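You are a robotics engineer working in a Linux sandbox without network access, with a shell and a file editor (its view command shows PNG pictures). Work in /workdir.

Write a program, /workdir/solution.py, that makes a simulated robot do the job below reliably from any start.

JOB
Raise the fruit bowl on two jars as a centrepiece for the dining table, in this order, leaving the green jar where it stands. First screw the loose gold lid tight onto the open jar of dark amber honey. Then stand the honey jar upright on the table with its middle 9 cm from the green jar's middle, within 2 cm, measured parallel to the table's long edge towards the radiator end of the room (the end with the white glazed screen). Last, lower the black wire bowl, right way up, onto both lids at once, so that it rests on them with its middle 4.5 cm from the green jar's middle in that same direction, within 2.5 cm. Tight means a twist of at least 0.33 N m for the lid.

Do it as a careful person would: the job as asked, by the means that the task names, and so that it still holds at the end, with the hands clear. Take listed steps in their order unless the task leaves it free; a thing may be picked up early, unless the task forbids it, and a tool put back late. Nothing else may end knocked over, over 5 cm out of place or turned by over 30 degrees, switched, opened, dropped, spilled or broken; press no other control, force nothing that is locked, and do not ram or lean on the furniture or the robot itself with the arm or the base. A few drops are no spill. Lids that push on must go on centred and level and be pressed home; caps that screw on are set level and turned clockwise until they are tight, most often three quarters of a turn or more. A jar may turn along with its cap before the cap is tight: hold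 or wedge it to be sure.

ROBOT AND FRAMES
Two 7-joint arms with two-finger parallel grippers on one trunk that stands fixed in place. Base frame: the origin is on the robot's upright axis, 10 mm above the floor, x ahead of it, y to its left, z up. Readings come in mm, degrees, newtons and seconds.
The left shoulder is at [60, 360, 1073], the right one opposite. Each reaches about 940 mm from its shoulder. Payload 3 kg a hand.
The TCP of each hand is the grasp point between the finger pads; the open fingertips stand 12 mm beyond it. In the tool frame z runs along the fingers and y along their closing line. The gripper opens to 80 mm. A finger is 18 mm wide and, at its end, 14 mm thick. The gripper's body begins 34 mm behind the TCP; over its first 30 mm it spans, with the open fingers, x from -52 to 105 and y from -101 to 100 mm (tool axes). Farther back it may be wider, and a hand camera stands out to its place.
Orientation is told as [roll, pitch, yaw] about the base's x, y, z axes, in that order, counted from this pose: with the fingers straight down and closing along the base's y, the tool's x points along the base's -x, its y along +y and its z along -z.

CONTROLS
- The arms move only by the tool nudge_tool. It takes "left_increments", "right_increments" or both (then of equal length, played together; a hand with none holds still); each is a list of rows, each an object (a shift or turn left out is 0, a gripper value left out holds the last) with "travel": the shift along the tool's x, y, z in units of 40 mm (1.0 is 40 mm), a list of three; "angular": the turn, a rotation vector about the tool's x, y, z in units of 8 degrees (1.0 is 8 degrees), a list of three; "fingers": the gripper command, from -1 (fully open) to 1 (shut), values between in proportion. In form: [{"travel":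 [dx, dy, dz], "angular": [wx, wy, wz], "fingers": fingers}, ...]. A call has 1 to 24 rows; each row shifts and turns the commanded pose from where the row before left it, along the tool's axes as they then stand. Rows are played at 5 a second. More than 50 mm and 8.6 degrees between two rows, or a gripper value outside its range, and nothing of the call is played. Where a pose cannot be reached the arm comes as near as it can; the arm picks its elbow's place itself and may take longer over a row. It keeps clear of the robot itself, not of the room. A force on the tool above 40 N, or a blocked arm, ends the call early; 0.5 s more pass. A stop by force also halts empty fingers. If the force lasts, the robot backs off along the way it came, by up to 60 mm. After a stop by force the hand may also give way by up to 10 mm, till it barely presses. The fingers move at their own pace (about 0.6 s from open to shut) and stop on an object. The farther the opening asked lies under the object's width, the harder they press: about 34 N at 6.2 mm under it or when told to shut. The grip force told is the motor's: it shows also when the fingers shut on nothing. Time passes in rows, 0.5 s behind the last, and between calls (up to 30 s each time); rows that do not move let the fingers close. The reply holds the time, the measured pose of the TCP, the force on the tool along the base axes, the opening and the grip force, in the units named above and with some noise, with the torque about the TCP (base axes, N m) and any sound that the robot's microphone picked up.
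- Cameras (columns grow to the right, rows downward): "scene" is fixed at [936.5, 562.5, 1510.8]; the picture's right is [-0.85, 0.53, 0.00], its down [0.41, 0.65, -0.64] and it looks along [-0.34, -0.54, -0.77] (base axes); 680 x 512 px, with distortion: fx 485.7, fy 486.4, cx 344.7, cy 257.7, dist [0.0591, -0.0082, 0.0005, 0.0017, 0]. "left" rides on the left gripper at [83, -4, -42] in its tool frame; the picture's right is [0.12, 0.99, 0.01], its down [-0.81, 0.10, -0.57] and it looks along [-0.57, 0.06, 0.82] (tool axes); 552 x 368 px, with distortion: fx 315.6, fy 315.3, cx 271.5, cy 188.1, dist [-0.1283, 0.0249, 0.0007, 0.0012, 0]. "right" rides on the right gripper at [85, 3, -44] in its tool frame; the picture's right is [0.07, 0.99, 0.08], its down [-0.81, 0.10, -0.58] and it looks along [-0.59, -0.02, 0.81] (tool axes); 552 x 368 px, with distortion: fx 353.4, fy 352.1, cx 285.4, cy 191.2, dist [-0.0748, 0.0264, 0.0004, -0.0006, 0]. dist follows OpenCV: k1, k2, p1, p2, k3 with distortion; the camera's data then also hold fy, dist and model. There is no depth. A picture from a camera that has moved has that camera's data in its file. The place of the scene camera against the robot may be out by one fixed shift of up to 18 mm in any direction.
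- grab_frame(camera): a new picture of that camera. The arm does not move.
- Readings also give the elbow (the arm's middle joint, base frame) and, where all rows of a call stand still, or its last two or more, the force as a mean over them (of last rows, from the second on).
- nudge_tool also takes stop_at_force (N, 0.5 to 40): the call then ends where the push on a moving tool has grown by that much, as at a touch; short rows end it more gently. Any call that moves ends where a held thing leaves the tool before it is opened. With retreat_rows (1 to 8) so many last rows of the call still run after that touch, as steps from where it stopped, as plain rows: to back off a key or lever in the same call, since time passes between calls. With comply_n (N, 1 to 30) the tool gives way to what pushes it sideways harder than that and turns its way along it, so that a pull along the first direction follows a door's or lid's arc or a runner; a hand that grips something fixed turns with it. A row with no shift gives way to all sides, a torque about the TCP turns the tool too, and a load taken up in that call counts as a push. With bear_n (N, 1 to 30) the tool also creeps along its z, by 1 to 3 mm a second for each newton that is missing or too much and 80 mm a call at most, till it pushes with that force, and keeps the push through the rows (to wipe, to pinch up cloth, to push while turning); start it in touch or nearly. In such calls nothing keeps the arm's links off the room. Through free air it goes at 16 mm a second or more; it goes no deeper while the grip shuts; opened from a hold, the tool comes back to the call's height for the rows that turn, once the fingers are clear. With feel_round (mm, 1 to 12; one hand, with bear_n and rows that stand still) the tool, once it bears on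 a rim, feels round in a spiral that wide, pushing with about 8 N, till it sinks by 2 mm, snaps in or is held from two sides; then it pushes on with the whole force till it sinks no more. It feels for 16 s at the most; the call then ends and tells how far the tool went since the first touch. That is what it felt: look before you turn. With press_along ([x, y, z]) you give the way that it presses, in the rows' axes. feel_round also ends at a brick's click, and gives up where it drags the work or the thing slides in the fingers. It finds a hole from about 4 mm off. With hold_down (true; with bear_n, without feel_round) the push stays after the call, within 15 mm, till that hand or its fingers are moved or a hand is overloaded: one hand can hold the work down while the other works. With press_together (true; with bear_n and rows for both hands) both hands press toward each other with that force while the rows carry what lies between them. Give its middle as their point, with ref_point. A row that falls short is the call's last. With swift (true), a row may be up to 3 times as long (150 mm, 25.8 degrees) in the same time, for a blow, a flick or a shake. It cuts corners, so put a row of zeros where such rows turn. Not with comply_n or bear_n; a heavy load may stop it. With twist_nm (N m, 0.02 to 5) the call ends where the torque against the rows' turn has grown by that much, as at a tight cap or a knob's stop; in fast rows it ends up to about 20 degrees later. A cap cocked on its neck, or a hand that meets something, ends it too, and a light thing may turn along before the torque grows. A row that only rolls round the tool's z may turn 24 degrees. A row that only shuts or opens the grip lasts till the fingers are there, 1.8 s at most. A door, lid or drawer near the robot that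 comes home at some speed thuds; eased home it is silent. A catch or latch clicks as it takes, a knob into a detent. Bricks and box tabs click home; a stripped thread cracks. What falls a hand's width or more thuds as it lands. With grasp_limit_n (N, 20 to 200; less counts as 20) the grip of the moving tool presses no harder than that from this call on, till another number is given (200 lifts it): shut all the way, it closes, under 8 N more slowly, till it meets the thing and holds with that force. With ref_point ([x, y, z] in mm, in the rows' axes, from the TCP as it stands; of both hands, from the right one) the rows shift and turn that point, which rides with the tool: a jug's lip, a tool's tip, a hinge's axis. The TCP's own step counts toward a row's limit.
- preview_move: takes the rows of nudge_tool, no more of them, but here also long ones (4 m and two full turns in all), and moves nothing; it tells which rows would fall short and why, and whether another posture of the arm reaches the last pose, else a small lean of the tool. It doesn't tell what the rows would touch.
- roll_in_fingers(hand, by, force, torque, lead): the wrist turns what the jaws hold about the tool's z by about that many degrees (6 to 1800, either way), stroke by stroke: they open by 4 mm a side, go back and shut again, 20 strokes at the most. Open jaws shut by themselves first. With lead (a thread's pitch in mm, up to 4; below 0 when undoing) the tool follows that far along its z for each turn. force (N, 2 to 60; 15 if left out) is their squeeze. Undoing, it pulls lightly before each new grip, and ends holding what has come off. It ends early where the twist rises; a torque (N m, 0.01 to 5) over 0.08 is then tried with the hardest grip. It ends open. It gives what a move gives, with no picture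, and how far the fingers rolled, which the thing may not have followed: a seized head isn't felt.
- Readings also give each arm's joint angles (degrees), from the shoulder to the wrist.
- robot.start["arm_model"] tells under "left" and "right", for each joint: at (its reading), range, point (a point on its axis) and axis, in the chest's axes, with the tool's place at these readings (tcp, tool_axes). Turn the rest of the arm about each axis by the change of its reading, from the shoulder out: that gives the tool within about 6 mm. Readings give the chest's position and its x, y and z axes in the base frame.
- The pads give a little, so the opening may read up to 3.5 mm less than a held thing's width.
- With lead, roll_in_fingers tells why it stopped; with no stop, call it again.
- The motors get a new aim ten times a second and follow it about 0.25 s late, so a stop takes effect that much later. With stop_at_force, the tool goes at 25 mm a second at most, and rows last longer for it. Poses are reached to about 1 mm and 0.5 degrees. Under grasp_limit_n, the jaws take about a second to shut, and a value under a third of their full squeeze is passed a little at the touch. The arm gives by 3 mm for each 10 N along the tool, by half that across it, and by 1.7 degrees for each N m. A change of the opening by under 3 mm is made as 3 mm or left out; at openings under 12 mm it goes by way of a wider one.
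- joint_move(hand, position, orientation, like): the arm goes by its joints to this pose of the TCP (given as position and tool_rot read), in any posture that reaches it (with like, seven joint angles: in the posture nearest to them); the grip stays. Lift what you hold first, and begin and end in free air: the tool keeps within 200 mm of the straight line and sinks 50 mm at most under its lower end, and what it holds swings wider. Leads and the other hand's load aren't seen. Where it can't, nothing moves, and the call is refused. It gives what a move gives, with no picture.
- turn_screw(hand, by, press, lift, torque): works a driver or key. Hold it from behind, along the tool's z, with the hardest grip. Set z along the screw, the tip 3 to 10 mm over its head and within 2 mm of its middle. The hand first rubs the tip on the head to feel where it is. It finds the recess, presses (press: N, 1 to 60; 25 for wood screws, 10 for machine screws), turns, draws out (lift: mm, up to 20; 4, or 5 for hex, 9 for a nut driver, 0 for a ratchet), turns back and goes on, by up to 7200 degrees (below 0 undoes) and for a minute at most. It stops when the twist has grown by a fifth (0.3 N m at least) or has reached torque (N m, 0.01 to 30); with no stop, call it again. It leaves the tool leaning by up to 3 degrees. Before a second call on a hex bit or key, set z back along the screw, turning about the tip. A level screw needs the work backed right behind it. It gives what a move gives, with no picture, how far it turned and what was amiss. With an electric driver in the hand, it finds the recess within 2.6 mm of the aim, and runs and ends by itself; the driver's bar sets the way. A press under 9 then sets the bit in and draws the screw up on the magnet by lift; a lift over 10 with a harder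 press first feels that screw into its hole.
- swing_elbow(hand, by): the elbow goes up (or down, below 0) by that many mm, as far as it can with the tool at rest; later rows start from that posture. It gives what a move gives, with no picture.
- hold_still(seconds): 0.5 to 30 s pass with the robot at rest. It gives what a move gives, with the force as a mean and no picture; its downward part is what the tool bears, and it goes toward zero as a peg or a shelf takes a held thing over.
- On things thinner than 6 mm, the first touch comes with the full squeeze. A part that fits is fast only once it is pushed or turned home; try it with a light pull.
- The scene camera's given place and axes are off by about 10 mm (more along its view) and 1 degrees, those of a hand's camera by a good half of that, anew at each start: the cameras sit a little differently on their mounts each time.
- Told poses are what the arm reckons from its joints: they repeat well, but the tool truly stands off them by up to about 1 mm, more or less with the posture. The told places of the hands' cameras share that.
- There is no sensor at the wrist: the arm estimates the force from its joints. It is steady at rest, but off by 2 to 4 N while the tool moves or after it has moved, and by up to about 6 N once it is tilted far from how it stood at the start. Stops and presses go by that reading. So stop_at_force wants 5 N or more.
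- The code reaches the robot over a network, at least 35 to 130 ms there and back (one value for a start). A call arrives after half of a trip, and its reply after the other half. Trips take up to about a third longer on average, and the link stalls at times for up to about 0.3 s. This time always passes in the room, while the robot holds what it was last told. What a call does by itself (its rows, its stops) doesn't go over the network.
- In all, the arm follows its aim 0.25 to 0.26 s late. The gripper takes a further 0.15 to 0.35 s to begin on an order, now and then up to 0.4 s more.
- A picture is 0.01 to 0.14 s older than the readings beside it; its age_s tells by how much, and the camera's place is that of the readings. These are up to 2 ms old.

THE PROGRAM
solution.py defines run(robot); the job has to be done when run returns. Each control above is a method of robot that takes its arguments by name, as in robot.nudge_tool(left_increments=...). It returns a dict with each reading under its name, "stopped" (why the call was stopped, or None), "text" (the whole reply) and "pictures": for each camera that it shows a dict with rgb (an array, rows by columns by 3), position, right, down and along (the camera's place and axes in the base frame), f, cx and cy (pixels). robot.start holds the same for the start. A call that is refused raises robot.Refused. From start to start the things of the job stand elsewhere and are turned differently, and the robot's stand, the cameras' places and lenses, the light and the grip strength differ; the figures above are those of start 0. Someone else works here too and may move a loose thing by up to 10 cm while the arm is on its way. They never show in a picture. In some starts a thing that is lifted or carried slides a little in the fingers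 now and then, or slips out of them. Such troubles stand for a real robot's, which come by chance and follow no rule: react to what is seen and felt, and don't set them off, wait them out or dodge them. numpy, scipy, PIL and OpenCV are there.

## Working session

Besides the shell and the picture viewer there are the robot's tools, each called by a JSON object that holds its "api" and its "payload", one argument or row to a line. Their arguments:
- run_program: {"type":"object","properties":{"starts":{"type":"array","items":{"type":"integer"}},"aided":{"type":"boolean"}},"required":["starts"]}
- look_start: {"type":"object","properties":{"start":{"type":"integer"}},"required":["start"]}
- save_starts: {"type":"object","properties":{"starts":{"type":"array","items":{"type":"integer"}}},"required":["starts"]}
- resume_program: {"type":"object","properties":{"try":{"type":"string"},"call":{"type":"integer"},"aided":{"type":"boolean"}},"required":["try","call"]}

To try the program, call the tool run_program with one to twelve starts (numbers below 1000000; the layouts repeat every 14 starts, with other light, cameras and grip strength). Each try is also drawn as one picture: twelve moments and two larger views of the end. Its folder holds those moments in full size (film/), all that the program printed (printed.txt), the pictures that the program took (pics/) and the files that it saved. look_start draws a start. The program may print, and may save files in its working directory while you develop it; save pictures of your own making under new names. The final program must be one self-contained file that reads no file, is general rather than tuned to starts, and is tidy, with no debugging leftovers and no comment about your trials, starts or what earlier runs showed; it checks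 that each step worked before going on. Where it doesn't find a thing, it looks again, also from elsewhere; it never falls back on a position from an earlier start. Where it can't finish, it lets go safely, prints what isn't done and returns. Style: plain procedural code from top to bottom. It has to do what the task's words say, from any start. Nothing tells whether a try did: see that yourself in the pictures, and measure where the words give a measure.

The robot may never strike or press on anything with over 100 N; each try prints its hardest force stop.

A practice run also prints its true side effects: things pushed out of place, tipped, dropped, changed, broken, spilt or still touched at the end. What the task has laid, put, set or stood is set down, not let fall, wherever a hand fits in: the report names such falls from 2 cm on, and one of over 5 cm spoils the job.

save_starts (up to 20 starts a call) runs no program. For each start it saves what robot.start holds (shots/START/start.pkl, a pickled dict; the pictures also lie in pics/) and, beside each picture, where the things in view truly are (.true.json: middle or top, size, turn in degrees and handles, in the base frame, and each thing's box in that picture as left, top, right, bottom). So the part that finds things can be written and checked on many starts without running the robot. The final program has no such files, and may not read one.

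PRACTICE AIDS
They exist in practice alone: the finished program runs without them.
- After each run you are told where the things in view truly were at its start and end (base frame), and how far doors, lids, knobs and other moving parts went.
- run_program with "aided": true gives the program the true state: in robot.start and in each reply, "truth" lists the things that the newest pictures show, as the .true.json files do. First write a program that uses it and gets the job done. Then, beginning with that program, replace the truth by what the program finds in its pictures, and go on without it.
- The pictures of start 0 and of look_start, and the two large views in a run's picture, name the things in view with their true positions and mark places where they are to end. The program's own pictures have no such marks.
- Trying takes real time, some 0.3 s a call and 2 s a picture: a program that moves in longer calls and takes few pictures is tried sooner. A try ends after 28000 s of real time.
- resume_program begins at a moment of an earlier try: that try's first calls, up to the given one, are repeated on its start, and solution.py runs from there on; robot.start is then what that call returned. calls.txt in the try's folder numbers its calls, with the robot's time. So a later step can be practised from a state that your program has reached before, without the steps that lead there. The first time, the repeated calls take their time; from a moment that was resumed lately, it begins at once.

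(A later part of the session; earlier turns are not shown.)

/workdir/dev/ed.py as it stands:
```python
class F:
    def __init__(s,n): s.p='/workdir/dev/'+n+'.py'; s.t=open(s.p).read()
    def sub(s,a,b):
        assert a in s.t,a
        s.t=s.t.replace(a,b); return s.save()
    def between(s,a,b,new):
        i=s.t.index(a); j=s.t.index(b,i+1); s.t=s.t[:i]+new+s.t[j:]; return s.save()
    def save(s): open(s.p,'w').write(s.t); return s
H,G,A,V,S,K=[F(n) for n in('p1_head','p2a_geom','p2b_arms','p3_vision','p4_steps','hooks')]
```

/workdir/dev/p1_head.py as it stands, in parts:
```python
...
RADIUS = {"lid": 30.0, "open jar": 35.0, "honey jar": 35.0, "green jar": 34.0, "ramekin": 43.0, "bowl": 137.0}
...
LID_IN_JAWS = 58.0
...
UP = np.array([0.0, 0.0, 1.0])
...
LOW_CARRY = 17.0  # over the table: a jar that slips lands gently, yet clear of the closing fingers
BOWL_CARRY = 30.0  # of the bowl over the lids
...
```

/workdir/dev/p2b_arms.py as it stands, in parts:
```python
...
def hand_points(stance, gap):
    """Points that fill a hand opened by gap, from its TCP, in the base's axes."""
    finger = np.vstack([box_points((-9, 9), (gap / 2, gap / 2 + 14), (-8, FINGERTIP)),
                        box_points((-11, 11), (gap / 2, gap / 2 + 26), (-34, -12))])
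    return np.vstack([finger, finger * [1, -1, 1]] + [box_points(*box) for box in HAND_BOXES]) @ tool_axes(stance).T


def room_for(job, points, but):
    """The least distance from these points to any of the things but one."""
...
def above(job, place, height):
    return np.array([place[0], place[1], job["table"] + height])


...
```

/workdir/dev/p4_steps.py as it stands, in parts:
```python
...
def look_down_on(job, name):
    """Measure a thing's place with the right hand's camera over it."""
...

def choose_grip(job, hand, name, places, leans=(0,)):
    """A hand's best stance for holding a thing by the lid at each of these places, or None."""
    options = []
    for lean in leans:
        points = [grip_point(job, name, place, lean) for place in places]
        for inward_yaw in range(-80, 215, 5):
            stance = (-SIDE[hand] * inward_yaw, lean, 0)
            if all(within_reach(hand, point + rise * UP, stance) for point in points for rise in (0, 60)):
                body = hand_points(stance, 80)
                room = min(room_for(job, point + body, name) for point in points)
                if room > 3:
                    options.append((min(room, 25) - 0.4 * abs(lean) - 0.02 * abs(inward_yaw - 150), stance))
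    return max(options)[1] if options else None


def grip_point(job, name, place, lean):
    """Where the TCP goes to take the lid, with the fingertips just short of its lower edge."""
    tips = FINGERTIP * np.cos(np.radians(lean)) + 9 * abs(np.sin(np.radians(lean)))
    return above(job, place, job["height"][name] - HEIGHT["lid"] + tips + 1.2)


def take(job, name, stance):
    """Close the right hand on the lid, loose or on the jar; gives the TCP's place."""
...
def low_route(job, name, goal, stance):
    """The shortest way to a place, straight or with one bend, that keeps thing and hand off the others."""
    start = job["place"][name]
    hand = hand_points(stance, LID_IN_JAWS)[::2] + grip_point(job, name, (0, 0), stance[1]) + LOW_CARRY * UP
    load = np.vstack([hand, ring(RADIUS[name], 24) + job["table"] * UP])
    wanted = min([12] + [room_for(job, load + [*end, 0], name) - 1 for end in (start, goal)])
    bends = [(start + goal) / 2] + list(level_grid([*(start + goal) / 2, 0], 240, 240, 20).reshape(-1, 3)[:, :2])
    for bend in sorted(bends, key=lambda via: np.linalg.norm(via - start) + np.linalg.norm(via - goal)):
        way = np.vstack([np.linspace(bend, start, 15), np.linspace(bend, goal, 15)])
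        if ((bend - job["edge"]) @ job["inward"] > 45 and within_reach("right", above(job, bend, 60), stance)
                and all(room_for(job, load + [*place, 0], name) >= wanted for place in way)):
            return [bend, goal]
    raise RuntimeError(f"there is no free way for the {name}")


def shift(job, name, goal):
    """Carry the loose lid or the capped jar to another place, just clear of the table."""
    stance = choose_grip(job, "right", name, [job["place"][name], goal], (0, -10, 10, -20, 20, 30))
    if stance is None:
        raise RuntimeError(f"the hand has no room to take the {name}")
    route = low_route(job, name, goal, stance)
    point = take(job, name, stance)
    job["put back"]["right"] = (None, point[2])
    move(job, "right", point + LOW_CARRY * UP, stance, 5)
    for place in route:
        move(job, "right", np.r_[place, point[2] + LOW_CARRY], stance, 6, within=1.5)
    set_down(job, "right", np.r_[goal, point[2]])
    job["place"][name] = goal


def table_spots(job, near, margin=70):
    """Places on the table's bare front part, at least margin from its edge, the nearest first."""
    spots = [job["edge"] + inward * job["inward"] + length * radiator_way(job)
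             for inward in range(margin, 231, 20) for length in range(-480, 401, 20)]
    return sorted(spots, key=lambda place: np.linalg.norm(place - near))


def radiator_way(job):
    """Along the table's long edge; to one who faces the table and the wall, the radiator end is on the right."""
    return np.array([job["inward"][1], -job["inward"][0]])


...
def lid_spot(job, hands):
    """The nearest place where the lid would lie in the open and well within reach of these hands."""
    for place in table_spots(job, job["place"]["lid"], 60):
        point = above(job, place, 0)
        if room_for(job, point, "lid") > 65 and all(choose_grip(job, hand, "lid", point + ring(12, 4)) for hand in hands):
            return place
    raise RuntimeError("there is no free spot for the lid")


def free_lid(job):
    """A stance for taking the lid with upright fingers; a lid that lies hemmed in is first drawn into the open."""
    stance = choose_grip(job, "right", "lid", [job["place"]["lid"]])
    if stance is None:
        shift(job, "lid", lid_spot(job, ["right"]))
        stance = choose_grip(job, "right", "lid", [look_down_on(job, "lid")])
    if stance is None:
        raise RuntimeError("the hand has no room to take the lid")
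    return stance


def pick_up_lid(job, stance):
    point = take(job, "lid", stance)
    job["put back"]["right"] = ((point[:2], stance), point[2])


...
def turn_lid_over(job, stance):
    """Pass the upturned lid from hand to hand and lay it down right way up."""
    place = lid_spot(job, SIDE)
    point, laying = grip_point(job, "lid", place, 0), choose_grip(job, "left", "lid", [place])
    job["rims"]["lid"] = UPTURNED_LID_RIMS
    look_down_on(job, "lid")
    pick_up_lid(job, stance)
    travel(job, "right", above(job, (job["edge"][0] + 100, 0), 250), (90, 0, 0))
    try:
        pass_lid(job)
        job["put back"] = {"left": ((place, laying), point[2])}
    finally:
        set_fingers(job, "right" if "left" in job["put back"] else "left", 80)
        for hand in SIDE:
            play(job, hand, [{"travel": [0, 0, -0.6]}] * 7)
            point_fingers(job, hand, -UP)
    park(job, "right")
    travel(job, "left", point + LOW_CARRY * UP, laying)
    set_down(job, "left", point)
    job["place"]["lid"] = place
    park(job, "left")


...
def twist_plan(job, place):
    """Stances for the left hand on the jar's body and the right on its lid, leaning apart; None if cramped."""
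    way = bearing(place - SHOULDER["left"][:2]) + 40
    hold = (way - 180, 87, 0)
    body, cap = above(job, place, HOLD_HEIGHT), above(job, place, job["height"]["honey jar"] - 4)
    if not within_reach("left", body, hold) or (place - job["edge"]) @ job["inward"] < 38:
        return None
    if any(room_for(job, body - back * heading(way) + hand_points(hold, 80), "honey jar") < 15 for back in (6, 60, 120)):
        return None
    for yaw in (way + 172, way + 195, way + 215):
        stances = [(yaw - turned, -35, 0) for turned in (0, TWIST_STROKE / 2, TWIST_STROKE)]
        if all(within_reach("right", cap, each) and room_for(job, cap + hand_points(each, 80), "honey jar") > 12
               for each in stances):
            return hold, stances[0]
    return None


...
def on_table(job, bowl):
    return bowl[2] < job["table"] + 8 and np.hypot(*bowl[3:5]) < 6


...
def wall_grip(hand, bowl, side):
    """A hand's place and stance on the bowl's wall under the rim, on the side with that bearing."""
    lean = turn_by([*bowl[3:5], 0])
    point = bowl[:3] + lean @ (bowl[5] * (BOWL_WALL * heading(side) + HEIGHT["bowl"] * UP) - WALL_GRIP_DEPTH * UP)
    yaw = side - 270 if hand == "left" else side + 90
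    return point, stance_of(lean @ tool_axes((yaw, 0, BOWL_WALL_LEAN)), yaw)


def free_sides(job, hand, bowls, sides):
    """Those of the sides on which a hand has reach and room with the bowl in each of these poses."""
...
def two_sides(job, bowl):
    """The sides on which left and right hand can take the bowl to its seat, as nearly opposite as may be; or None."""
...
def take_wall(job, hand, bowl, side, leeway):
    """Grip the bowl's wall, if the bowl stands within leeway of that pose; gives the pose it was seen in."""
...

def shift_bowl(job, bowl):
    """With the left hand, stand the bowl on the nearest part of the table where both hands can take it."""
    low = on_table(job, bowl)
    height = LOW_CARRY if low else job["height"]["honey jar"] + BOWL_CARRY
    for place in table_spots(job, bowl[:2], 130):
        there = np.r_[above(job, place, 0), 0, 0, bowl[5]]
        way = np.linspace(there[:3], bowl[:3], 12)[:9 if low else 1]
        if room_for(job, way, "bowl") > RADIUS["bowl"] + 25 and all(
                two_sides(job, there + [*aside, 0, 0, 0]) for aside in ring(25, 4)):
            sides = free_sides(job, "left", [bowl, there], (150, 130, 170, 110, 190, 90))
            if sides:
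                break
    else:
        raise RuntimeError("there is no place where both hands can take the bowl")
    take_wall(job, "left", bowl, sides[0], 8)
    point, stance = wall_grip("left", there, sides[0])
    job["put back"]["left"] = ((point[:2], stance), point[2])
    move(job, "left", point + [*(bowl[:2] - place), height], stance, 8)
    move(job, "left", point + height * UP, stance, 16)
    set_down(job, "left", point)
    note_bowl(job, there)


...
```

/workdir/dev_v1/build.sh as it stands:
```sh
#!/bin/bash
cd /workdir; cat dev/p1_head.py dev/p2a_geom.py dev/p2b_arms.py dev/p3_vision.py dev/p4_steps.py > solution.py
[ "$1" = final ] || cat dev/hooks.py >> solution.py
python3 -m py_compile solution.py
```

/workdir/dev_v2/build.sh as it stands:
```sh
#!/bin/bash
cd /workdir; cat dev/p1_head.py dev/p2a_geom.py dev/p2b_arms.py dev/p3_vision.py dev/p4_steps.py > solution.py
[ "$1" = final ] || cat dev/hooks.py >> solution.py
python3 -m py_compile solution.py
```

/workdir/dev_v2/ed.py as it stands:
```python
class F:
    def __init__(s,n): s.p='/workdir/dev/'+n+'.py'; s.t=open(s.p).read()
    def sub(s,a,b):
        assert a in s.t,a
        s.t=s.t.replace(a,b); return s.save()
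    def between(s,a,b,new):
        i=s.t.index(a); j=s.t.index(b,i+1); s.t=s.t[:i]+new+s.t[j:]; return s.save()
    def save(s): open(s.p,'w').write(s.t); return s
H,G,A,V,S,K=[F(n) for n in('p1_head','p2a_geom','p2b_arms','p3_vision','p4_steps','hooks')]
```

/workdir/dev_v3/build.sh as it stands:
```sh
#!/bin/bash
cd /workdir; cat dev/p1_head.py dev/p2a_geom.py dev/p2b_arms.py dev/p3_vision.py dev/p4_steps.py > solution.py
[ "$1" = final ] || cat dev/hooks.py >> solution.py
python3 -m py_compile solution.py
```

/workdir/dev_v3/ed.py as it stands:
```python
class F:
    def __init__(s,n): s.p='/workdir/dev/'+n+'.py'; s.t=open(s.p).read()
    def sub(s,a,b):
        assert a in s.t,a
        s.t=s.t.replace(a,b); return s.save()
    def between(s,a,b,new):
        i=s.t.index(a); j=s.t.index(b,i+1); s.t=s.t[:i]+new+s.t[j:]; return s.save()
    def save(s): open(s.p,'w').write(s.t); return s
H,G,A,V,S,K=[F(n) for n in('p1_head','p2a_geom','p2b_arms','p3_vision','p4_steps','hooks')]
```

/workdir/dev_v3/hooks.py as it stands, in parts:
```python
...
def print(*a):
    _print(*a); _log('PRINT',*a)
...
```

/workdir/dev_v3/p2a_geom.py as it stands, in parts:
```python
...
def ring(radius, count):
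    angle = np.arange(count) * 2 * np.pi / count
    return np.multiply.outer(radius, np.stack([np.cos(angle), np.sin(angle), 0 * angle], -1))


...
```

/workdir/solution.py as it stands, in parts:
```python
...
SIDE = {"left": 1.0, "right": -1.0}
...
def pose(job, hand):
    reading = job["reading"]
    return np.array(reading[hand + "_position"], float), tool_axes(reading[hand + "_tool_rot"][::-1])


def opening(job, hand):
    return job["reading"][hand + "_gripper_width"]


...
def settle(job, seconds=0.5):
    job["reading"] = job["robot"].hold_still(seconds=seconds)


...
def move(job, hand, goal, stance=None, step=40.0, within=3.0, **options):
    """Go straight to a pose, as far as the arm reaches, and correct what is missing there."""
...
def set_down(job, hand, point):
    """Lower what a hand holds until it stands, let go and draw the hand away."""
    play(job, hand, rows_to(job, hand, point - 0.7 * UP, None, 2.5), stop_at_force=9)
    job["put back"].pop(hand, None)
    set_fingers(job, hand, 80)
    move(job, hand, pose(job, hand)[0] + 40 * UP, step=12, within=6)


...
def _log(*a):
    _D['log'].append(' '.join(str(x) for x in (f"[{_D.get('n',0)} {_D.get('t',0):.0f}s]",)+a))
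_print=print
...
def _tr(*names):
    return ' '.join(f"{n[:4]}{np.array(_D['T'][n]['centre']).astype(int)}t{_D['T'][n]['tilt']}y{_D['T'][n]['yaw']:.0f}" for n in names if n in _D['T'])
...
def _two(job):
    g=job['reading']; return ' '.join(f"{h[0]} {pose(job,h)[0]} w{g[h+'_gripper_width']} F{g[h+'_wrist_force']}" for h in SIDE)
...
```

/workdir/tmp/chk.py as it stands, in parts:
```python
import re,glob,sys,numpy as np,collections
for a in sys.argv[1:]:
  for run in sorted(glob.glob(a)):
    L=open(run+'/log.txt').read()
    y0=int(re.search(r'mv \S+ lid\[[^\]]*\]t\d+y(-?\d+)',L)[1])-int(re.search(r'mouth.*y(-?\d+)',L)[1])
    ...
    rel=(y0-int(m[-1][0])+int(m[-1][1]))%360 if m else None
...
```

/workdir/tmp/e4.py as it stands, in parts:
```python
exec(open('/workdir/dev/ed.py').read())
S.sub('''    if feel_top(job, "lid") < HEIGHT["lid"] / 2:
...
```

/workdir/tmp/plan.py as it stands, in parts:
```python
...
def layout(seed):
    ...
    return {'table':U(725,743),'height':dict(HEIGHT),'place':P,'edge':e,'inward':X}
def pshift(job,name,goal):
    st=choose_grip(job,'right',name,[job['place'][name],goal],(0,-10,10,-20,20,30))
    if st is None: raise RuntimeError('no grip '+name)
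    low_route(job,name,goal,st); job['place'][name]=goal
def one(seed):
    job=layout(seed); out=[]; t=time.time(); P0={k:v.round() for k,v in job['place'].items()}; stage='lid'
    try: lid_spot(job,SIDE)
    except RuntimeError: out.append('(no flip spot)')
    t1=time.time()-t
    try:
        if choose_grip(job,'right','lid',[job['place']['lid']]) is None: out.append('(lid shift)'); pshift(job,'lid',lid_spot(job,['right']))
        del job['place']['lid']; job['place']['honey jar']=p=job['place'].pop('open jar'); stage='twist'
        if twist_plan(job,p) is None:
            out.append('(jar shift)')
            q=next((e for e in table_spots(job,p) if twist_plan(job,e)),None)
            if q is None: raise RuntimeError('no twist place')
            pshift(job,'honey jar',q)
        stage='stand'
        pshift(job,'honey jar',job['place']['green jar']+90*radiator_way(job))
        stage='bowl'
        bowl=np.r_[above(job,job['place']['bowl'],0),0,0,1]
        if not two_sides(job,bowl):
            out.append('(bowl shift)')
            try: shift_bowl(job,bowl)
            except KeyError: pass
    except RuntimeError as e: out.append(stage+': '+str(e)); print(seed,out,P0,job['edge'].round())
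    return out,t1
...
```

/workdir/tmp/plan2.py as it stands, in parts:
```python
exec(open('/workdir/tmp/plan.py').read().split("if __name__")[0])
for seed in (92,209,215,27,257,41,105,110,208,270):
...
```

```bash
cd /workdir && python3 - <<'EOF'
exec(open('/workdir/dev/ed.py').read())
S.sub('''def choose_grip(job, hand, name, places, leans=(0,)):
    """A hand's best stance for holding a thing by the lid at each of these places, or None."""''','''def lid_grips(job, hand, name, places, leans=(0,)):
    """The stances in which a hand can hold a thing by the lid at each of these places, the best first."""''')
S.sub("    return max(options)[1] if options else None\n","    return [stance for _, stance in sorted(options, reverse=True)]\n")
S.sub('''that keeps thing and hand off the others."""''','''that keeps thing and hand off the others; or None."""''')
S.sub('''    raise RuntimeError(f"there is no free way for the {name}")
''','''    return None
''')
S.between('''    stance = choose_grip(job, "right", name,''','''    point = take(job, name, stance)''','''    for stance in lid_grips(job, "right", name, [job["place"][name], goal], (0, -10, 10, -20, 20, 30))[::4]:
        route = low_route(job, name, goal, stance)
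        if route:
            break
    else:
        raise RuntimeError(f"there is no free way to carry the {name}")
''')
S.sub('''        if room_for(job, point, "lid") > 65 and all(choose_grip(job, hand, "lid", point + ring(12, 4)) for hand in hands):
''','''        if room_for(job, point, "lid") > 65 and all(lid_grips(job, hand, "lid", point + ring(12, 4)) for hand in hands):
''')
S.between('''    stance = choose_grip(job, "right", "lid", [job["place"]["lid"]])''','def pick_up_lid','''    stances = lid_grips(job, "right", "lid", [job["place"]["lid"]])
    if not stances:
        shift(job, "lid", lid_spot(job, ["right"]))
        stances = lid_grips(job, "right", "lid", [look_down_on(job, "lid")])
    if not stances:
        raise RuntimeError("the hand has no room to take the lid")
    return stances[0]


''')
S.sub('choose_grip(job, "left", "lid", [place])','lid_grips(job, "left", "lid", [place])[0]')
S.between('def shift_bowl','''    point, stance = wall_grip("left", there''','''def bowl_spot(job, bowl):
    """The nearest pose on the table where both hands could take the bowl, and a side to carry it there by."""
    for leeway, gap in ((25, 25), (6, 12)):
        for place in table_spots(job, bowl[:2], 130):
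            there = np.r_[above(job, place, 0), 0, 0, bowl[5]]
            way = np.linspace(there[:3], bowl[:3], 12)[:9 if on_table(job, bowl) else 1]
            if room_for(job, way, "bowl") > RADIUS["bowl"] + gap and all(
                    two_sides(job, there + [*aside, 0, 0, 0]) for aside in ring(leeway, 4)):
                sides = free_sides(job, "left", [bowl, there], (150, 130, 170, 110, 190, 90))
                if sides:
                    return there, sides[0]
    raise RuntimeError("there is no place where both hands can take the bowl")


def shift_bowl(job, bowl):
    """With the left hand, stand the bowl on the table where both hands can take it."""
    there, side = bowl_spot(job, bowl)
    height = LOW_CARRY if on_table(job, bowl) else job["height"]["honey jar"] + BOWL_CARRY
    take_wall(job, "left", bowl, side, 8)
''')
S.sub('wall_grip("left", there, sides[0])','wall_grip("left", there, side)')
S.sub('point + [*(bowl[:2] - place), height]','point + [*(bowl - there)[:2], height]')
EOF
grep -n choose_grip dev/p*.py dev/hooks.py
python3 - <<'EOF'
import re
s=open('/workdir/tmp/plan.py').read()
i=s.index('def pshift'); j=s.index('def one')
s=s[:i]+'''def pshift(job,name,goal):
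    try: shift(job,name,goal)
    except KeyError: job['place'][name]=goal
'''+s[j:]
s=s.replace("choose_grip(job,'right','lid',[job['place']['lid']]) is None","not lid_grips(job,'right','lid',[job['place']['lid']])")
open('/workdir/tmp/plan.py','w').write(s)
EOF
cat > tmp/plan3.py <<'EOF'
exec(open('/workdir/tmp/plan.py').read().split("if __name__")[0])
for seed in (246,257,105,27):
    t=time.time(); print(seed,one(seed),time.time()-t)
EOF
python3 tmp/plan3.py
```

```text
246 ['(jar shift)', 'stand: there is no free way to carry the honey jar'] {'open jar': array([630., -82.]), 'lid': array([ 700., -248.]), 'green jar': array([ 695., -162.]), 'bowl': array([710., 356.]), 'ramekin': array([ 735., -516.])} [549.   0.]
246 (['(jar shift)', 'stand: there is no free way to carry the honey jar'], 0.3146548271179199) 21.898524522781372
257 (['(jar shift)', '(bowl shift)'], 0.2879483699798584) 2.7479043006896973
105 (['(bowl shift)'], 0.3317532539367676) 2.156155824661255
27 ['(bowl shift)', 'bowl: there is no place where both hands can take the bowl'] {'open jar': array([619., -54.]), 'lid': array([ 701., -272.]), 'green jar': array([ 782., -239.]), 'bowl': array([701., 205.]), 'ramekin': array([ 752., -540.])} [553.   0.]
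27 (['(bowl shift)', 'bowl: there is no place where both hands can take the bowl'], 0.2933063507080078) 4.816789627075195
```

```bash
cd /workdir && cat > tmp/plan3.py <<'EOF'
exec(open('/workdir/tmp/plan.py').read().split("if __name__")[0])
job=layout(246); del job['place']['lid']; job['place']['honey jar']=p=job['place'].pop('open jar')
q=next((e for e in table_spots(job,p) if twist_plan(job,e)),None); print(q); job['place']['honey jar']=q
goal=job['place']['green jar']+90*radiator_way(job); print(goal)
print(lid_grips(job,'right','honey jar',[q,goal],(0,-10,10,-20,20,30))[:30])
for st in ((150,0,0),(0,0,0)):
    hand = hand_points(st, LID_IN_JAWS)[::2] + grip_point(job, 'honey jar', (0, 0), st[1]) + LOW_CARRY * UP
    load = np.vstack([hand, ring(35, 24) + job["table"] * UP])
    print([room_for(job, load + [*end, 0], 'honey jar') for end in (q,goal)])
EOF
python3 tmp/plan3.py
```

```text
[637.24040249 -61.89657336]
[ 693.09413152 -251.90027047]
[(125.0, 0, 0), (120.0, 0, 0), (115.0, 0, 0), (110.0, 0, 0), (105.0, 0, 0), (100.0, 0, 0), (95.0, 0, 0), (90.0, 0, 0), (85.0, 0, 0), (80.0, 0, 0), (75.0, 0, 0), (70.0, 0, 0), (65.0, 0, 0), (130.0, 0, 0), (60.0, 0, 0), (-55.0, 0, 0), (-60.0, 0, 0), (-65.0, 0, 0), (-70.0, 0, 0), (-75.0, 0, 0), (120.0, 10, 0), (-80.0, 0, 0), (115.0, 10, 0), (110.0, 10, 0), (105.0, 10, 0), (125.0, 10, 0), (100.0, 10, 0), (95.0, 10, 0), (90.0, 10, 0), (85.0, 10, 0)]
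[np.float64(46.505207048064264), np.float64(15.66182782926991)]
[np.float64(35.53333333333342), np.float64(13.511701299884187)]
```

```bash
cd /workdir && python3 - <<'EOF'
exec(open('/workdir/dev/ed.py').read())
S.between('def shift(job, name, goal):','def table_spots','''def shift(job, name, goal):
    """Carry the loose lid or the capped jar to another place: just clear of the table, or else over the others."""
    stances = lid_grips(job, "right", name, [job["place"][name], goal], (0, -10, 10, -20, 20, 30))
    if not stances:
        raise RuntimeError(f"the hand has no room to take the {name}")
    route = low_route(job, name, goal, stances[0])
    height = LOW_CARRY if route else LOW_CARRY + max(job["height"].values())
    point = take(job, name, stances[0])
    job["put back"]["right"] = (None if route else (goal, stances[0]), point[2])
    move(job, "right", point + height * UP, stances[0], 5)
    for place in route or [goal]:
        move(job, "right", np.r_[place, point[2] + height], stances[0], 6, within=1.5)
    set_down(job, "right", np.r_[goal, point[2]])
    job["place"][name] = goal


''')
EOF
cat > dev/inj_bowl.py <<'EOF'

# ==== test: lose the bowl on purpose ====
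_rng=np.random.default_rng(int(_tm.time()*1000)%100000)
_I={'left':1,'rows':None}
_cb=carry_bowl
def carry_bowl(job,*a,**k):
    if _I['left']>0: _I['left']-=1; _I['rows']=int(_rng.integers(2,26)); _I['who']=[['left'],['right'],['left','right']][int(_rng.integers(0,3))]
    return _cb(job,*a,**k)
_pt=play_together
def play_together(job,rows,**o):
    if _I['rows'] is not None and len(rows)==2 and 'travel' in rows['right'][0]:
        k=_I['rows']; n=len(rows['right'])
        if k<n:
            _I['rows']=None
            R={h:[dict(x) for x in rows[h][:k+3]]+[{} for _ in range(max(0,k+3-n))]+[{},{}] for h in rows}
            for h in _I['who']: R[h][k]['fingers']=1-22/40
            _pt(job,R); settle(job,0.5); _pt(job,{h:[{'fingers':1.0}] for h in _I['who']}); settle(job,1.0)
            _print('INJECT',_I['who'],(pose(job,'left')[0]-job['bowl grips']['left']).round(),_tr('wire fruit bowl'),[opening(job,h) for h in SIDE])
            _log('INJECT',_I['who'],_two(job),_tr('wire fruit bowl'))
            job['reading']['stopped']='the held thing left the tool'
            return job['reading']['stopped']
        _I['rows']-=n
    return _pt(job,rows,**o)
EOF
dev/build.sh && cat dev/inj_bowl.py >> solution.py && python3 -c "import solution"
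```

```text
(no output)
```

{"api": "run_program", "payload": {
  "starts": [84,85,86,87,88,89,90,91,92,93,94,95],
  "aided": true
}}

```text
start 84: the simulator could not run this start; take another

start 85: the simulator could not run this start; take another

start 86: the simulator could not run this start; take another

start 87: the simulator could not run this start; take another

start 88: the simulator could not run this start; take another

start 89: the simulator could not run this start; take another

start 90: the simulator could not run this start; take another

start 91: the simulator could not run this start; take another

start 92: the simulator could not run this start; take another

start 93: the simulator could not run this start; take another

start 94: the simulator could not run this start; take another

start 95: the simulator could not run this start; take another
```

```bash
cd /workdir && ls -d runs/03[7-9]* | tail -15; df -h . /tmp | cat; free -m; pgrep -af python | head; wc -l solution.py; python3 -c "import solution; print('imports')"; tail -24 solution.py | cut -c1-160; ls runs/038* 2>/dev/null | head
```

```text
runs/037_start90
runs/037_start91
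runs/037_start92
runs/038_start84
runs/038_start85
runs/038_start86
runs/038_start87
runs/038_start88
runs/038_start89
runs/038_start90
runs/038_start91
runs/038_start92
runs/038_start93
runs/038_start94
runs/038_start95
Filesystem      Size  Used Avail Use% Mounted on
/dev/vda        252G  3.8G   78G   5% /
/dev/vda        252G  3.8G   78G   5% /
               total        used        free      shared  buff/cache   available
Mem:            3984         287        3769          13         102        3697
Swap:              0           0           0
1386 solution.py
imports
        _pk.dump(([(h,{k:(cv2.imencode('.png',x)[1] if k=='free' else x) for k,x in v.items() if k!='rgb'},*r) for h,v,*r in _D['views']],j),open('data.pkl','wb

# ==== test: lose the bowl on purpose ====
_rng=np.random.default_rng(int(_tm.time()*1000)%100000)
_I={'left':1,'rows':None}
_cb=carry_bowl
def carry_bowl(job,*a,**k):
    if _I['left']>0: _I['left']-=1; _I['rows']=int(_rng.integers(2,26)); _I['who']=[['left'],['right'],['left','right']][int(_rng.integers(0,3))]
    return _cb(job,*a,**k)
_pt=play_together
def play_together(job,rows,**o):
    if _I['rows'] is not None and len(rows)==2 and 'travel' in rows['right'][0]:
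        k=_I['rows']; n=len(rows['right'])
        if k<n:
            _I['rows']=None
            R={h:[dict(x) for x in rows[h][:k+3]]+[{} for _ in range(max(0,k+3-n))]+[{},{}] for h in rows}
            for h in _I['who']: R[h][k]['fingers']=1-22/40
            _pt(job,R); settle(job,0.5); _pt(job,{h:[{'fingers':1.0}] for h in _I['who']}); settle(job,1.0)
            _print('INJECT',_I['who'],(pose(job,'left')[0]-job['bowl grips']['left']).round(),_tr('wire fruit bowl'),[opening(job,h) for h in SIDE])
            _log('INJECT',_I['who'],_two(job),_tr('wire fruit bowl'))
            job['reading']['stopped']='the held thing left the tool'
            return job['reading']['stopped']
        _I['rows']-=n
    return _pt(job,rows,**o)
runs/038_start84:
pics
printed.txt
solution.py

runs/038_start85:
pics
printed.txt
solution.py
```

{"api": "run_program", "payload": {
  "starts": [96],
  "aided": true
}}

```text
start 96: the program ran to its end; ended at 672 s after 447 calls; force stops 0; side effects: none; picture: runs/039_start96/film.png
truly, at the start (base frame, mm): honey jar middle [571.0, -208.0, 775.0], turned 65.0 degrees; dining table top [689.0, 21.0, 727.0], turned 177.0 degrees; wire fruit bowl middle [662.0, 199.0, 763.0], turned 87.0 degrees; lid middle [685.0, -249.0, 734.0], turned 177.0 degrees; ramekin middle [644.0, -499.0, 749.0], turned -170.0 degrees; jar of pesto middle [789.0, -19.0, 777.0], turned 177.0 degrees
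truly, at the end (base frame, mm): honey jar middle [786.0, -110.0, 775.0], turned 2.0 degrees; dining table top [689.0, 21.0, 727.0], turned 177.0 degrees; wire fruit bowl middle [787.0, -67.0, 863.0], turned 75.0 degrees; ramekin middle [644.0, -499.0, 749.0], turned -170.0 degrees
The lid is tight: it took a twist of about 0.9 N m.
stand_honey_jar: stopped in row 14 (right hand): the held thing left the tool; the commanded pose is now the measured one
The honey jar stands 1 mm from its place.
INJECT ['right'] [ 119. -221.  132.] wire[758 -20 893]t1y75 [4.2, 4.0]
rest_bowl: the held thing left the tool
The bowl rests on both lids, 3 mm from its place.
The centrepiece stands.
```

{"api": "run_program", "payload": {
  "starts": [97,98,99,100,101,102,103,104,105,106],
  "aided": true
}}

```text
start 97: the program ran to its end; ended at 628 s after 412 calls; force stops 1, the hardest at 43 N; side effects: none; picture: runs/040_start97/film.png
truly, at the start (base frame, mm): honey jar middle [654.0, -65.0, 782.0], turned -96.0 degrees; dining table top [693.0, 36.0, 734.0], turned -179.0 degrees; wire fruit bowl middle [747.0, 422.0, 771.0], turned 140.0 degrees; jar of pesto middle [750.0, 110.0, 784.0], turned -179.0 degrees; lid middle [710.0, -234.0, 741.0], turned -179.0 degrees
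truly, at the end (base frame, mm): honey jar middle [751.0, 21.0, 782.0], turned -147.0 degrees; dining table top [693.0, 36.0, 734.0], turned -179.0 degrees; wire fruit bowl middle [748.0, 64.0, 871.0], turned 134.0 degrees; ramekin middle [686.0, -454.0, 757.0], turned 146.0 degrees
The lid is tight: it took a twist of about 0.9 N m.
The honey jar stands 2 mm from its place.
INJECT ['left', 'right'] [  89. -269.  129.] wire[744  65 872]t2y132 [4.3, 6.5]
rest_bowl: the held thing left the tool
The bowl rests on both lids, 2 mm from its place.
The centrepiece stands.

start 98: the program ran to its end; ended at 630 s after 408 calls; force stops 0; side effects: none; picture: runs/040_start98/film.png
truly, at the start (base frame, mm): honey jar middle [660.0, -70.0, 773.0], turned 165.0 degrees; dining table top [665.0, 36.0, 725.0], turned -175.0 degrees; wire fruit bowl middle [660.0, 212.0, 762.0], turned -73.0 degrees; jar of pesto middle [728.0, 28.0, 775.0], turned -175.0 degrees; lid middle [698.0, -232.0, 732.0], turned -175.0 degrees
truly, at the end (base frame, mm): honey jar middle [735.0, -61.0, 773.0], turned 110.0 degrees; dining table top [665.0, 36.0, 725.0], turned -175.0 degrees; wire fruit bowl middle [735.0, -17.0, 862.0], turned -75.0 degrees; ramekin middle [777.0, -519.0, 748.0], turned -140.0 degrees
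The lid is tight: it took a twist of about 0.8 N m.
The honey jar stands 1 mm from its place.
INJECT ['left'] [ 27. -74. 130.] wire[680 135 884]t3y-75 [4.2, 6.8]
rest_bowl: the held thing left the tool
The bowl rests on both lids, 3 mm from its place.
The centrepiece stands.

start 99: the program ran to its end; ended at 744 s after 501 calls; force stops 0; side effects: none; picture: runs/040_start99/film.png
truly, at the start (base frame, mm): honey jar middle [627.0, -80.0, 782.0], turned -3.0 degrees; dining table top [708.0, 71.0, 734.0], turned -173.0 degrees; wire fruit bowl middle [651.0, 412.0, 770.0], turned -172.0 degrees; lid middle [749.0, -196.0, 741.0], turned -173.0 degrees; ramekin middle [733.0, -464.0, 756.0], turned 169.0 degrees
truly, at the end (base frame, mm): honey jar middle [804.0, -124.0, 782.0], turned -49.0 degrees; dining table top [708.0, 71.0, 734.0], turned -173.0 degrees; wire fruit bowl middle [797.0, -81.0, 870.0], turned -161.0 degrees; ramekin middle [733.0, -464.0, 756.0], turned 169.0 degrees
The lid is tight: it took a twist of about 1.2 N m.
stand_honey_jar: stopped in row 4 (right hand): the held thing left the tool; the commanded pose is now the measured one
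stand_honey_jar: stopped in row 4 (right hand): the held thing left the tool; the commanded pose is now the measured one
stand_honey_jar: stopped in row 8 (right hand): the held thing left the tool; the commanded pose is now the measured one
The honey jar stands 1 mm from its place.
INJECT ['left'] [ 1.  1. 89.] wire[670 371 858]t1y-160 [4.0, 4.0]
rest_bowl: the held thing left the tool
The bowl rests on both lids, 1 mm from its place.
The centrepiece stands.

start 100: the program ran to its end; ended at 717 s after 480 calls; force stops 0; side effects: none; picture: runs/040_start100/film.png
truly, at the start (base frame, mm): honey jar middle [657.0, -69.0, 783.0], turned -71.0 degrees; dining table top [702.0, 76.0, 735.0], turned -173.0 degrees; wire fruit bowl middle [753.0, 217.0, 772.0], turned -85.0 degrees; lid middle [743.0, -192.0, 742.0], turned -173.0 degrees; jar of pesto middle [819.0, -148.0, 785.0], turned -173.0 degrees; spotted candle middle [999.0, 386.0, 880.0], turned -173.0 degrees; ramekin middle [799.0, -415.0, 758.0], turned 174.0 degrees
truly, at the end (base frame, mm): honey jar middle [828.0, -236.0, 783.0], turned -133.0 degrees; dining table top [702.0, 76.0, 735.0], turned -173.0 degrees; wire fruit bowl middle [822.0, -193.0, 872.0], turned -75.0 degrees
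The lid is tight: it took a twist of about 0.9 N m.
stand_honey_jar: stopped in row 4 (right hand): the held thing left the tool; the commanded pose is now the measured one
stand_honey_jar: stopped in row 1 (right hand): the held thing left the tool; the commanded pose is now the measured one
The honey jar stands 1 mm from its place.
INJECT ['left', 'right'] [  0.   2. 129.] wire[771 215 772]t0y-79 [0.0, 0.0]
rest_bowl: the held thing left the tool
The bowl rests on both lids, 3 mm from its place.
The centrepiece stands.

start 101: the program ran to its end; ended at 713 s after 480 calls; force stops 0; side effects: none; picture: runs/040_start101/film.png
truly, at the start (base frame, mm): honey jar middle [534.0, -283.0, 776.0], turned 5.0 degrees; dining table top [653.0, -53.0, 728.0], turned 178.0 degrees; wire fruit bowl middle [770.0, 172.0, 765.0], turned 2.0 degrees; spotted candle middle [993.0, 209.0, 873.0], turned 178.0 degrees; jar of pesto middle [687.0, -133.0, 778.0], turned 178.0 degrees; lid middle [653.0, -324.0, 735.0], turned 178.0 degrees; amber candlestick middle [993.0, 209.0, 758.0], turned 178.0 degrees
truly, at the end (base frame, mm): honey jar middle [684.0, -222.0, 776.0], turned -49.0 degrees; wire fruit bowl middle [685.0, -180.0, 864.0], turned 1.0 degrees; ramekin middle [633.0, -624.0, 750.0], turned 161.0 degrees; lid middle [684.0, -222.0, 820.0], turned -146.0 degrees
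The lid is tight: it took a twist of about 0.7 N m.
The honey jar stands 1 mm from its place.
INJECT ['right'] [  0.   0. 129.] wire[775 172 891]t1y4 [6.2, 4.7]
rest_bowl: the held thing left the tool
The bowl rests on both lids, 3 mm from its place.
The centrepiece stands.

start 102: the program ran to its end; ended at 777 s after 567 calls; force stops 1, the hardest at 41 N; side effects: none; picture: runs/040_start102/film.png
truly, at the start (base frame, mm): honey jar middle [570.0, 21.0, 786.0], turned -108.0 degrees; dining table top [676.0, 60.0, 738.0], turned 180.0 degrees; wire fruit bowl middle [710.0, 298.0, 774.0], turned -83.0 degrees; lid middle [686.0, -210.0, 745.0], turned 180.0 degrees; jar of pesto middle [724.0, 27.0, 788.0], turned 180.0 degrees; ramekin middle [677.0, -439.0, 760.0], turned 130.0 degrees; spotted candle middle [1041.0, -280.0, 883.0], turned 180.0 degrees
truly, at the end (base frame, mm): honey jar middle [725.0, -62.0, 786.0], turned -163.0 degrees; dining table top [676.0, 60.0, 738.0], turned 180.0 degrees; wire fruit bowl middle [723.0, -17.0, 874.0], turned -76.0 degrees; ramekin middle [677.0, -439.0, 760.0], turned 130.0 degrees
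tighten_lid: stopped in row 5 (right hand): the held thing left the tool; the commanded pose is now the measured one
The lid is tight: it took a twist of about 0.6 N m.
The honey jar stands 0 mm from its place.
INJECT ['left', 'right'] [   3. -276.  131.] wire[725  17 876]t1y-74 [3.6, 3.6]
rest_bowl: the held thing left the tool
The bowl rests on both lids, 2 mm from its place.
The centrepiece stands.

start 103: the program ran to its end; ended at 681 s after 450 calls; force stops 0; side effects: none; picture: runs/040_start103/film.png
truly, at the start (base frame, mm): honey jar middle [669.0, -111.0, 780.0], turned -104.0 degrees; dining table top [696.0, 28.0, 732.0], turned -176.0 degrees; wire fruit bowl middle [777.0, 388.0, 770.0], turned -86.0 degrees; lid middle [723.0, -241.0, 739.0], turned -176.0 degrees; jar of pesto middle [758.0, -86.0, 782.0], turned -176.0 degrees
truly, at the end (base frame, mm): honey jar middle [761.0, -175.0, 780.0], turned -168.0 degrees; dining table top [696.0, 28.0, 732.0], turned -176.0 degrees; wire fruit bowl middle [763.0, -132.0, 869.0], turned -76.0 degrees; ramekin middle [793.0, -535.0, 755.0], turned -142.0 degrees
The lid is tight: it took a twist of about 0.9 N m.
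The honey jar stands 2 mm from its place.
INJECT ['left'] [  28. -241.  130.] wire[738  90 897]t1y-74 [3.9, 6.3]
rest_bowl: the held thing left the tool
The bowl rests on both lids, 4 mm from its place.
The centrepiece stands.

start 104: the program ran to its end; ended at 628 s after 393 calls; force stops 0; side effects: none; picture: runs/040_start104/film.png
truly, at the start (base frame, mm): honey jar middle [594.0, -171.0, 776.0], turned 81.0 degrees; dining table top [678.0, 87.0, 728.0], turned -178.0 degrees; wire fruit bowl middle [677.0, 404.0, 765.0], turned -174.0 degrees; jar of pesto middle [687.0, 38.0, 778.0], turned -178.0 degrees; ramekin middle [701.0, -389.0, 751.0], turned 137.0 degrees; lid middle [700.0, -182.0, 735.0], turned -178.0 degrees
truly, at the end (base frame, mm): honey jar middle [690.0, -50.0, 776.0], turned 35.0 degrees; wire fruit bowl middle [686.0, -7.0, 865.0], turned -161.0 degrees; ramekin middle [701.0, -389.0, 751.0], turned 137.0 degrees
The lid is tight: it took a twist of about 0.9 N m.
The honey jar stands 1 mm from its place.
INJECT ['left', 'right'] [-0.  3. 63.] wire[680 364 765]t0y-166 [0.0, 0.0]
rest_bowl: the held thing left the tool
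The bowl rests on both lids, 2 mm from its place.
The centrepiece stands.

start 105: the program ran to its end; ended at 651 s after 423 calls; force stops 0; side effects: none; picture: runs/040_start105/film.png
truly, at the start (base frame, mm): honey jar middle [559.0, 29.0, 791.0], turned 86.0 degrees; dining table top [655.0, 109.0, 743.0], turned -173.0 degrees; wire fruit bowl middle [636.0, 419.0, 780.0], turned 95.0 degrees; jar of pesto middle [665.0, -7.0, 793.0], turned -173.0 degrees; lid middle [697.0, -158.0, 750.0], turned -173.0 degrees; ramekin middle [767.0, -383.0, 766.0], turned -175.0 degrees; spotted candle middle [951.0, 421.0, 888.0], turned -173.0 degrees
truly, at the end (base frame, mm): honey jar middle [675.0, -98.0, 791.0], turned 72.0 degrees; dining table top [655.0, 109.0, 743.0], turned -173.0 degrees; wire fruit bowl middle [669.0, -55.0, 880.0], turned 104.0 degrees; ramekin middle [767.0, -383.0, 766.0], turned -175.0 degrees
The lid is tight: it took a twist of about 1.2 N m.
The honey jar stands 2 mm from its place.
INJECT ['left'] [  30. -226.  130.] wire[640 186 907]t1y105 [3.9, 4.4]
rest_bowl: the held thing left the tool
The bowl rests on both lids, 4 mm from its place.
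The centrepiece stands.

start 106: the program ran to its end; ended at 630 s after 425 calls; force stops 0; side effects: none; picture: runs/040_start106/film.png
truly, at the start (base frame, mm): honey jar middle [669.0, -84.0, 775.0], turned -2.0 degrees; dining table top [686.0, 19.0, 727.0], turned 177.0 degrees; wire fruit bowl middle [714.0, 281.0, 764.0], turned 177.0 degrees; lid middle [682.0, -251.0, 734.0], turned 177.0 degrees; jar of pesto middle [794.0, -94.0, 777.0], turned 177.0 degrees
truly, at the end (base frame, mm): honey jar middle [790.0, -183.0, 775.0], turned -46.0 degrees; dining table top [686.0, 19.0, 727.0], turned 177.0 degrees; wire fruit bowl middle [791.0, -140.0, 864.0], turned 174.0 degrees; ramekin middle [689.0, -557.0, 750.0], turned 125.0 degrees
The lid is tight: it took a twist of about 0.9 N m.
The honey jar stands 1 mm from its place.
INJECT ['left'] [-0.  1. 62.] wire[709 281 825]t1y175 [3.9, 4.2]
rest_bowl: the held thing left the tool
The bowl rests on both lids, 1 mm from its place.
The centrepiece stands.
```

```bash
cd /workdir && python3 tmp/chk.py 'runs/040_*' | cut -c1-210; for s in 97 102; do echo == $s; awk '/INJECT/,0' runs/040_start$s/log.txt | grep -v spot | cut -c1-230 | head -14; done; for s in 99 100; do echo == $s; awk '/STEP stand/,/STEP rest/' runs/040_start$s/log.txt | grep -v spot | grep -v " lid\[" | cut -c1-170 | head -24; done
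```

```text
040_start100 F 32.4 turn 270 dz [2.1] st ['0.77', '0.86'] tilt jar 1 bowl 1 other 0 {'stopped in row  (right hand): the held thing left the tool; th': 2}
040_start101 F 20.2 turn 270 dz [2.5] st ['0.52', '0.68'] tilt jar 1 bowl 1 other 0 {}
040_start102 F 21.7 turn 273 dz [2.4] st ['0.45', '0.73', '0.62'] tilt jar 1 bowl 3 other 0 {'stopped in row  (right hand): the held thing left the tool; th': 1, 'stopped in row  (right hand): the force on the 
040_start103 F 40.8 turn 269 dz [2.3] st ['0.67', '0.87'] tilt jar 1 bowl 3 other 0 {"the right tool went since the first touch: [-., -., -.]', 'sto": 1}
040_start104 F 27.7 turn 270 dz [2.6] st ['0.93'] tilt jar 0 bowl 1 other 0 {}
040_start105 F 40.9 turn 308 dz [2.5] st ['1.23'] tilt jar 1 bowl 2 other 0 {"the right tool went since the first touch: [-., -., -.]', 'sto": 1}
040_start106 F 21.5 turn 270 dz [2.4] st ['0.60', '0.90'] tilt jar 0 bowl 1 other 0 {}
040_start97 F 25.0 turn 269 dz [2.6] st ['0.90'] tilt jar 1 bowl 7 other 0 {'stopped in row  (left hand): the force on the tool passed its ': 1}
040_start98 F 36.4 turn 271 dz [2.6] st ['0.82'] tilt jar 1 bowl 4 other 0 {"the right tool went since the first touch: [., -., -.]', 'stop": 1}
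040_start99 F 37.7 turn 289 dz [2.4] st ['1.24'] tilt jar 1 bowl 1 other 0 {'stopped in row  (right hand): the held thing left the tool; th': 3}
== 97
[348 515s] INJECT ['left', 'right'] l [749.  196.9 913.7] w4.3 F[1.6, 12.9, 0.1] r [717.6 -66.6 913.9] w6.5 F[-1.4, -13.6, 0.1] wire[744  65 872]t2y132
[348 515s] together l [749.  196.9 913.7] w4.3 F[1.6, 12.9, 0.1] r [717.6 -66.6 913.9] w6.5 F[-1.4, -13.6, 0.1] wire[744  65 872]t2y132
[348 515s] PRINT rest_bowl: the held thing left the tool
[350 517s]   mv nudge_tool wire[746  66 902]t3y131
[350 517s] together l [752.  197.6 944. ] w4.3 F[3.8, 26.5, -0.1] r [718.6 -65.1 943. ] w6.5 F[-3.2, -24.3, -3.3] wire[746  66 902]t3y131
[351 519s]   mv nudge_tool wire[701 198 899]t6y133
[351 519s]   >> nudge_tool ['stopped in row 10 (left hand): the force on the tool passed its limit at 43 N (the readings are from after the stop); the commanded pose is now the measured one']
[351 519s] together l [705.9 329.6 941.5] w3.8 F[0.0, 0.5, -0.5] r [679.   65.7 942.1] w6.5 F[0.5, -0.5, 0.4] wire[701 198 899]t6y133
[352 522s]   mv nudge_tool wire[695 217 878]t7y132
[352 522s]   >> nudge_tool ["stopped in row 8 (right hand): the force on the tool changed by as much as was asked; the commanded pose now lies on the row's line, as far along as the tool got"]
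[352 522s] together l [701.9 348.5 921.4] w3.8 F[1.1, 0.3, -1.2] r [672.9  85.1 921.1] w5.9 F[-2.3, -1.1, -0.7] wire[695 217 878]t7y132
[353 524s]   mv nudge_tool wire[667 257 771]t0y145
[354 526s] released l [701.  369.1 991.8] w39.7 F[0.8, -0.2, 0.2] r [667.8  65.  990.7] w40.0 F[0.3, -1.0, -0.3] wire[667 257 771]t0y145
[367 553s] bowl v42 (array([668. , 257.3, 733.7,  -0.1,  -0.2]), '0.997') expz [733.1, 833.5, 783.5, 733.5] 3 0.98 wire[667 257 771]t0y145
== 102
[504 668s] INJECT ['left', 'right'] l [712.9 149.9 921.9] w3.6 F[5.2, 12.3, -0.6] r [660.9 -98.6 917.1] w3.6 F[-4.8, -12.9, -0.3] wire[725  17 876]t1y-74
[504 668s] together l [712.9 149.9 921.9] w3.6 F[5.2, 12.3, -0.6] r [660.9 -98.6 917.1] w3.6 F[-4.8, -12.9, -0.3] wire[725  17 876]t1y-74
[504 668s] PRINT rest_bowl: the held thing left the tool
[506 671s]   mv nudge_tool wire[727  18 905]t1y-73
[506 671s] together l [713.7 150.3 949.5] w3.8 F[11.0, 24.5, -1.0] r [664.2 -98.1 948.9] w3.8 F[-7.3, -27.8, -2.2] wire[727  18 905]t1y-73
[507 673s]   mv nudge_tool wire[727 151 904]t3y-74
[507 673s]   >> nudge_tool ['stopped in row 10 (right hand): the force on the tool passed its limit at 41 N (the readings are from after the stop); the commanded pose is now the measured one']
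[507 673s] together l [714.  283.  948.6] w3.8 F[1.5, -0.3, -0.1] r [665.5  35.5 948.9] w3.6 F[-1.5, 0.9, -3.2] wire[727 151 904]t3y-74
[508 676s]   mv nudge_tool wire[728 175 881]t3y-73
[508 676s]   >> nudge_tool ["stopped in row 9 (right hand): the force on the tool changed by as much as was asked; the commanded pose now lies on the row's line, as far along as the tool got"]
[508 676s] together l [713.8 306.3 926.4] w3.6 F[0.5, -0.7, -0.2] r [666.3  58.2 924.3] w3.6 F[-0.8, -1.3, -0.9] wire[728 175 881]t3y-73
[509 678s]   mv nudge_tool wire[724 202 774]t0y-75
[509 678s]   >> nudge_tool ['heard: thud']
[510 679s] released l [712.8 326.1 995.7] w39.7 F[0.7, -0.3, 1.3] r [656.3  41.7 993.6] w39.7 F[0.7, -1.1, -0.8] wire[724 202 774]t0y-75
== 99
[274 386s] STEP stand_honey_jar
[290 408s] take honey jar [646.5 -90.9 832.8] (135.0, 0, 0) 58.4 38.0
[291 409s]   >> nudge_tool ['stopped in row 4 (right hand): the held thing left the tool; the commanded pose is now the measured one']
[291 409s] PRINT stand_honey_jar: stopped in row 4 (right hand): the held thing left the tool; the commanded pose is now the measured one
[315 442s] take honey jar [645.8 -92.6 832.8] (135.0, 0, 0) 58.0 38.3
[316 444s]   mv nudge_tool hone[644 -95 782]t0y-45
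[316 444s]   >> nudge_tool ['stopped in row 4 (right hand): the held thing left the tool; the commanded pose is now the measured one']
[316 444s] PRINT stand_honey_jar: stopped in row 4 (right hand): the held thing left the tool; the commanded pose is now the measured one
[340 477s] take honey jar [644.2 -95.  832.8] (135.0, 0, 0) 58.0 37.3
[341 478s]   mv nudge_tool hone[644 -94 800]t0y-45
[342 480s]   mv nudge_tool hone[671 -98 782]t0y-49
[342 480s]   >> nudge_tool ['stopped in row 8 (right hand): the held thing left the tool; the commanded pose is now the measured one']
[342 480s] PRINT stand_honey_jar: stopped in row 8 (right hand): the held thing left the tool; the commanded pose is now the measured one
[366 513s] take honey jar [671.2 -98.  832.8] (135.0, 0, 0) 57.6 38.1
[367 514s]   mv nudge_tool hone[671 -98 799]t0y-49
[368 517s]   mv nudge_tool hone[ 738 -111  798]t0y-49
[369 520s]   mv nudge_tool hone[ 803 -123  799]t0y-49
[370 522s]   mv nudge_tool hone[ 803 -124  782]t0y-49
[373 526s] shifted honey jar [ 803. -124.]
[379 531s] PRINT The honey jar stands 1 mm from its place.
[379 531s] STEP rest_bowl
== 100
[296 420s] STEP stand_honey_jar
[312 443s] take honey jar [640.2 -71.4 834.4] (135.0, 0, 0) 58.0 33.0
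[313 445s]   >> nudge_tool ['stopped in row 4 (right hand): the held thing left the tool; the commanded pose is now the measured one']
[313 445s] PRINT stand_honey_jar: stopped in row 4 (right hand): the held thing left the tool; the commanded pose is now the measured one
[338 479s] take honey jar [640.  -71.6 834.4] (135.0, 0, 0) 57.8 32.8
[339 480s]   mv nudge_tool hone[642 -67 783]t0y-133
[340 481s]   >> nudge_tool ['stopped in row 1 (right hand): the held thing left the tool; the commanded pose is now the measured one']
[340 481s] PRINT stand_honey_jar: stopped in row 1 (right hand): the held thing left the tool; the commanded pose is now the measured one
[366 516s] take honey jar [641.8 -67.7 834.4] (135.0, 0, 0) 58.0 33.2
[367 518s]   mv nudge_tool hone[640 -67 801]t0y-133
[368 523s]   mv nudge_tool hone[ 717 -186  801]t0y-133
[369 525s]   mv nudge_tool hone[ 734 -211  801]t0y-133
[370 529s]   mv nudge_tool hone[ 828 -237  800]t0y-133
[371 531s]   mv nudge_tool hone[ 828 -236  783]t0y-133
[374 535s] shifted honey jar [ 828.9 -238. ]
[380 542s] PRINT The honey jar stands 1 mm from its place.
[380 542s] STEP rest_bowl
```

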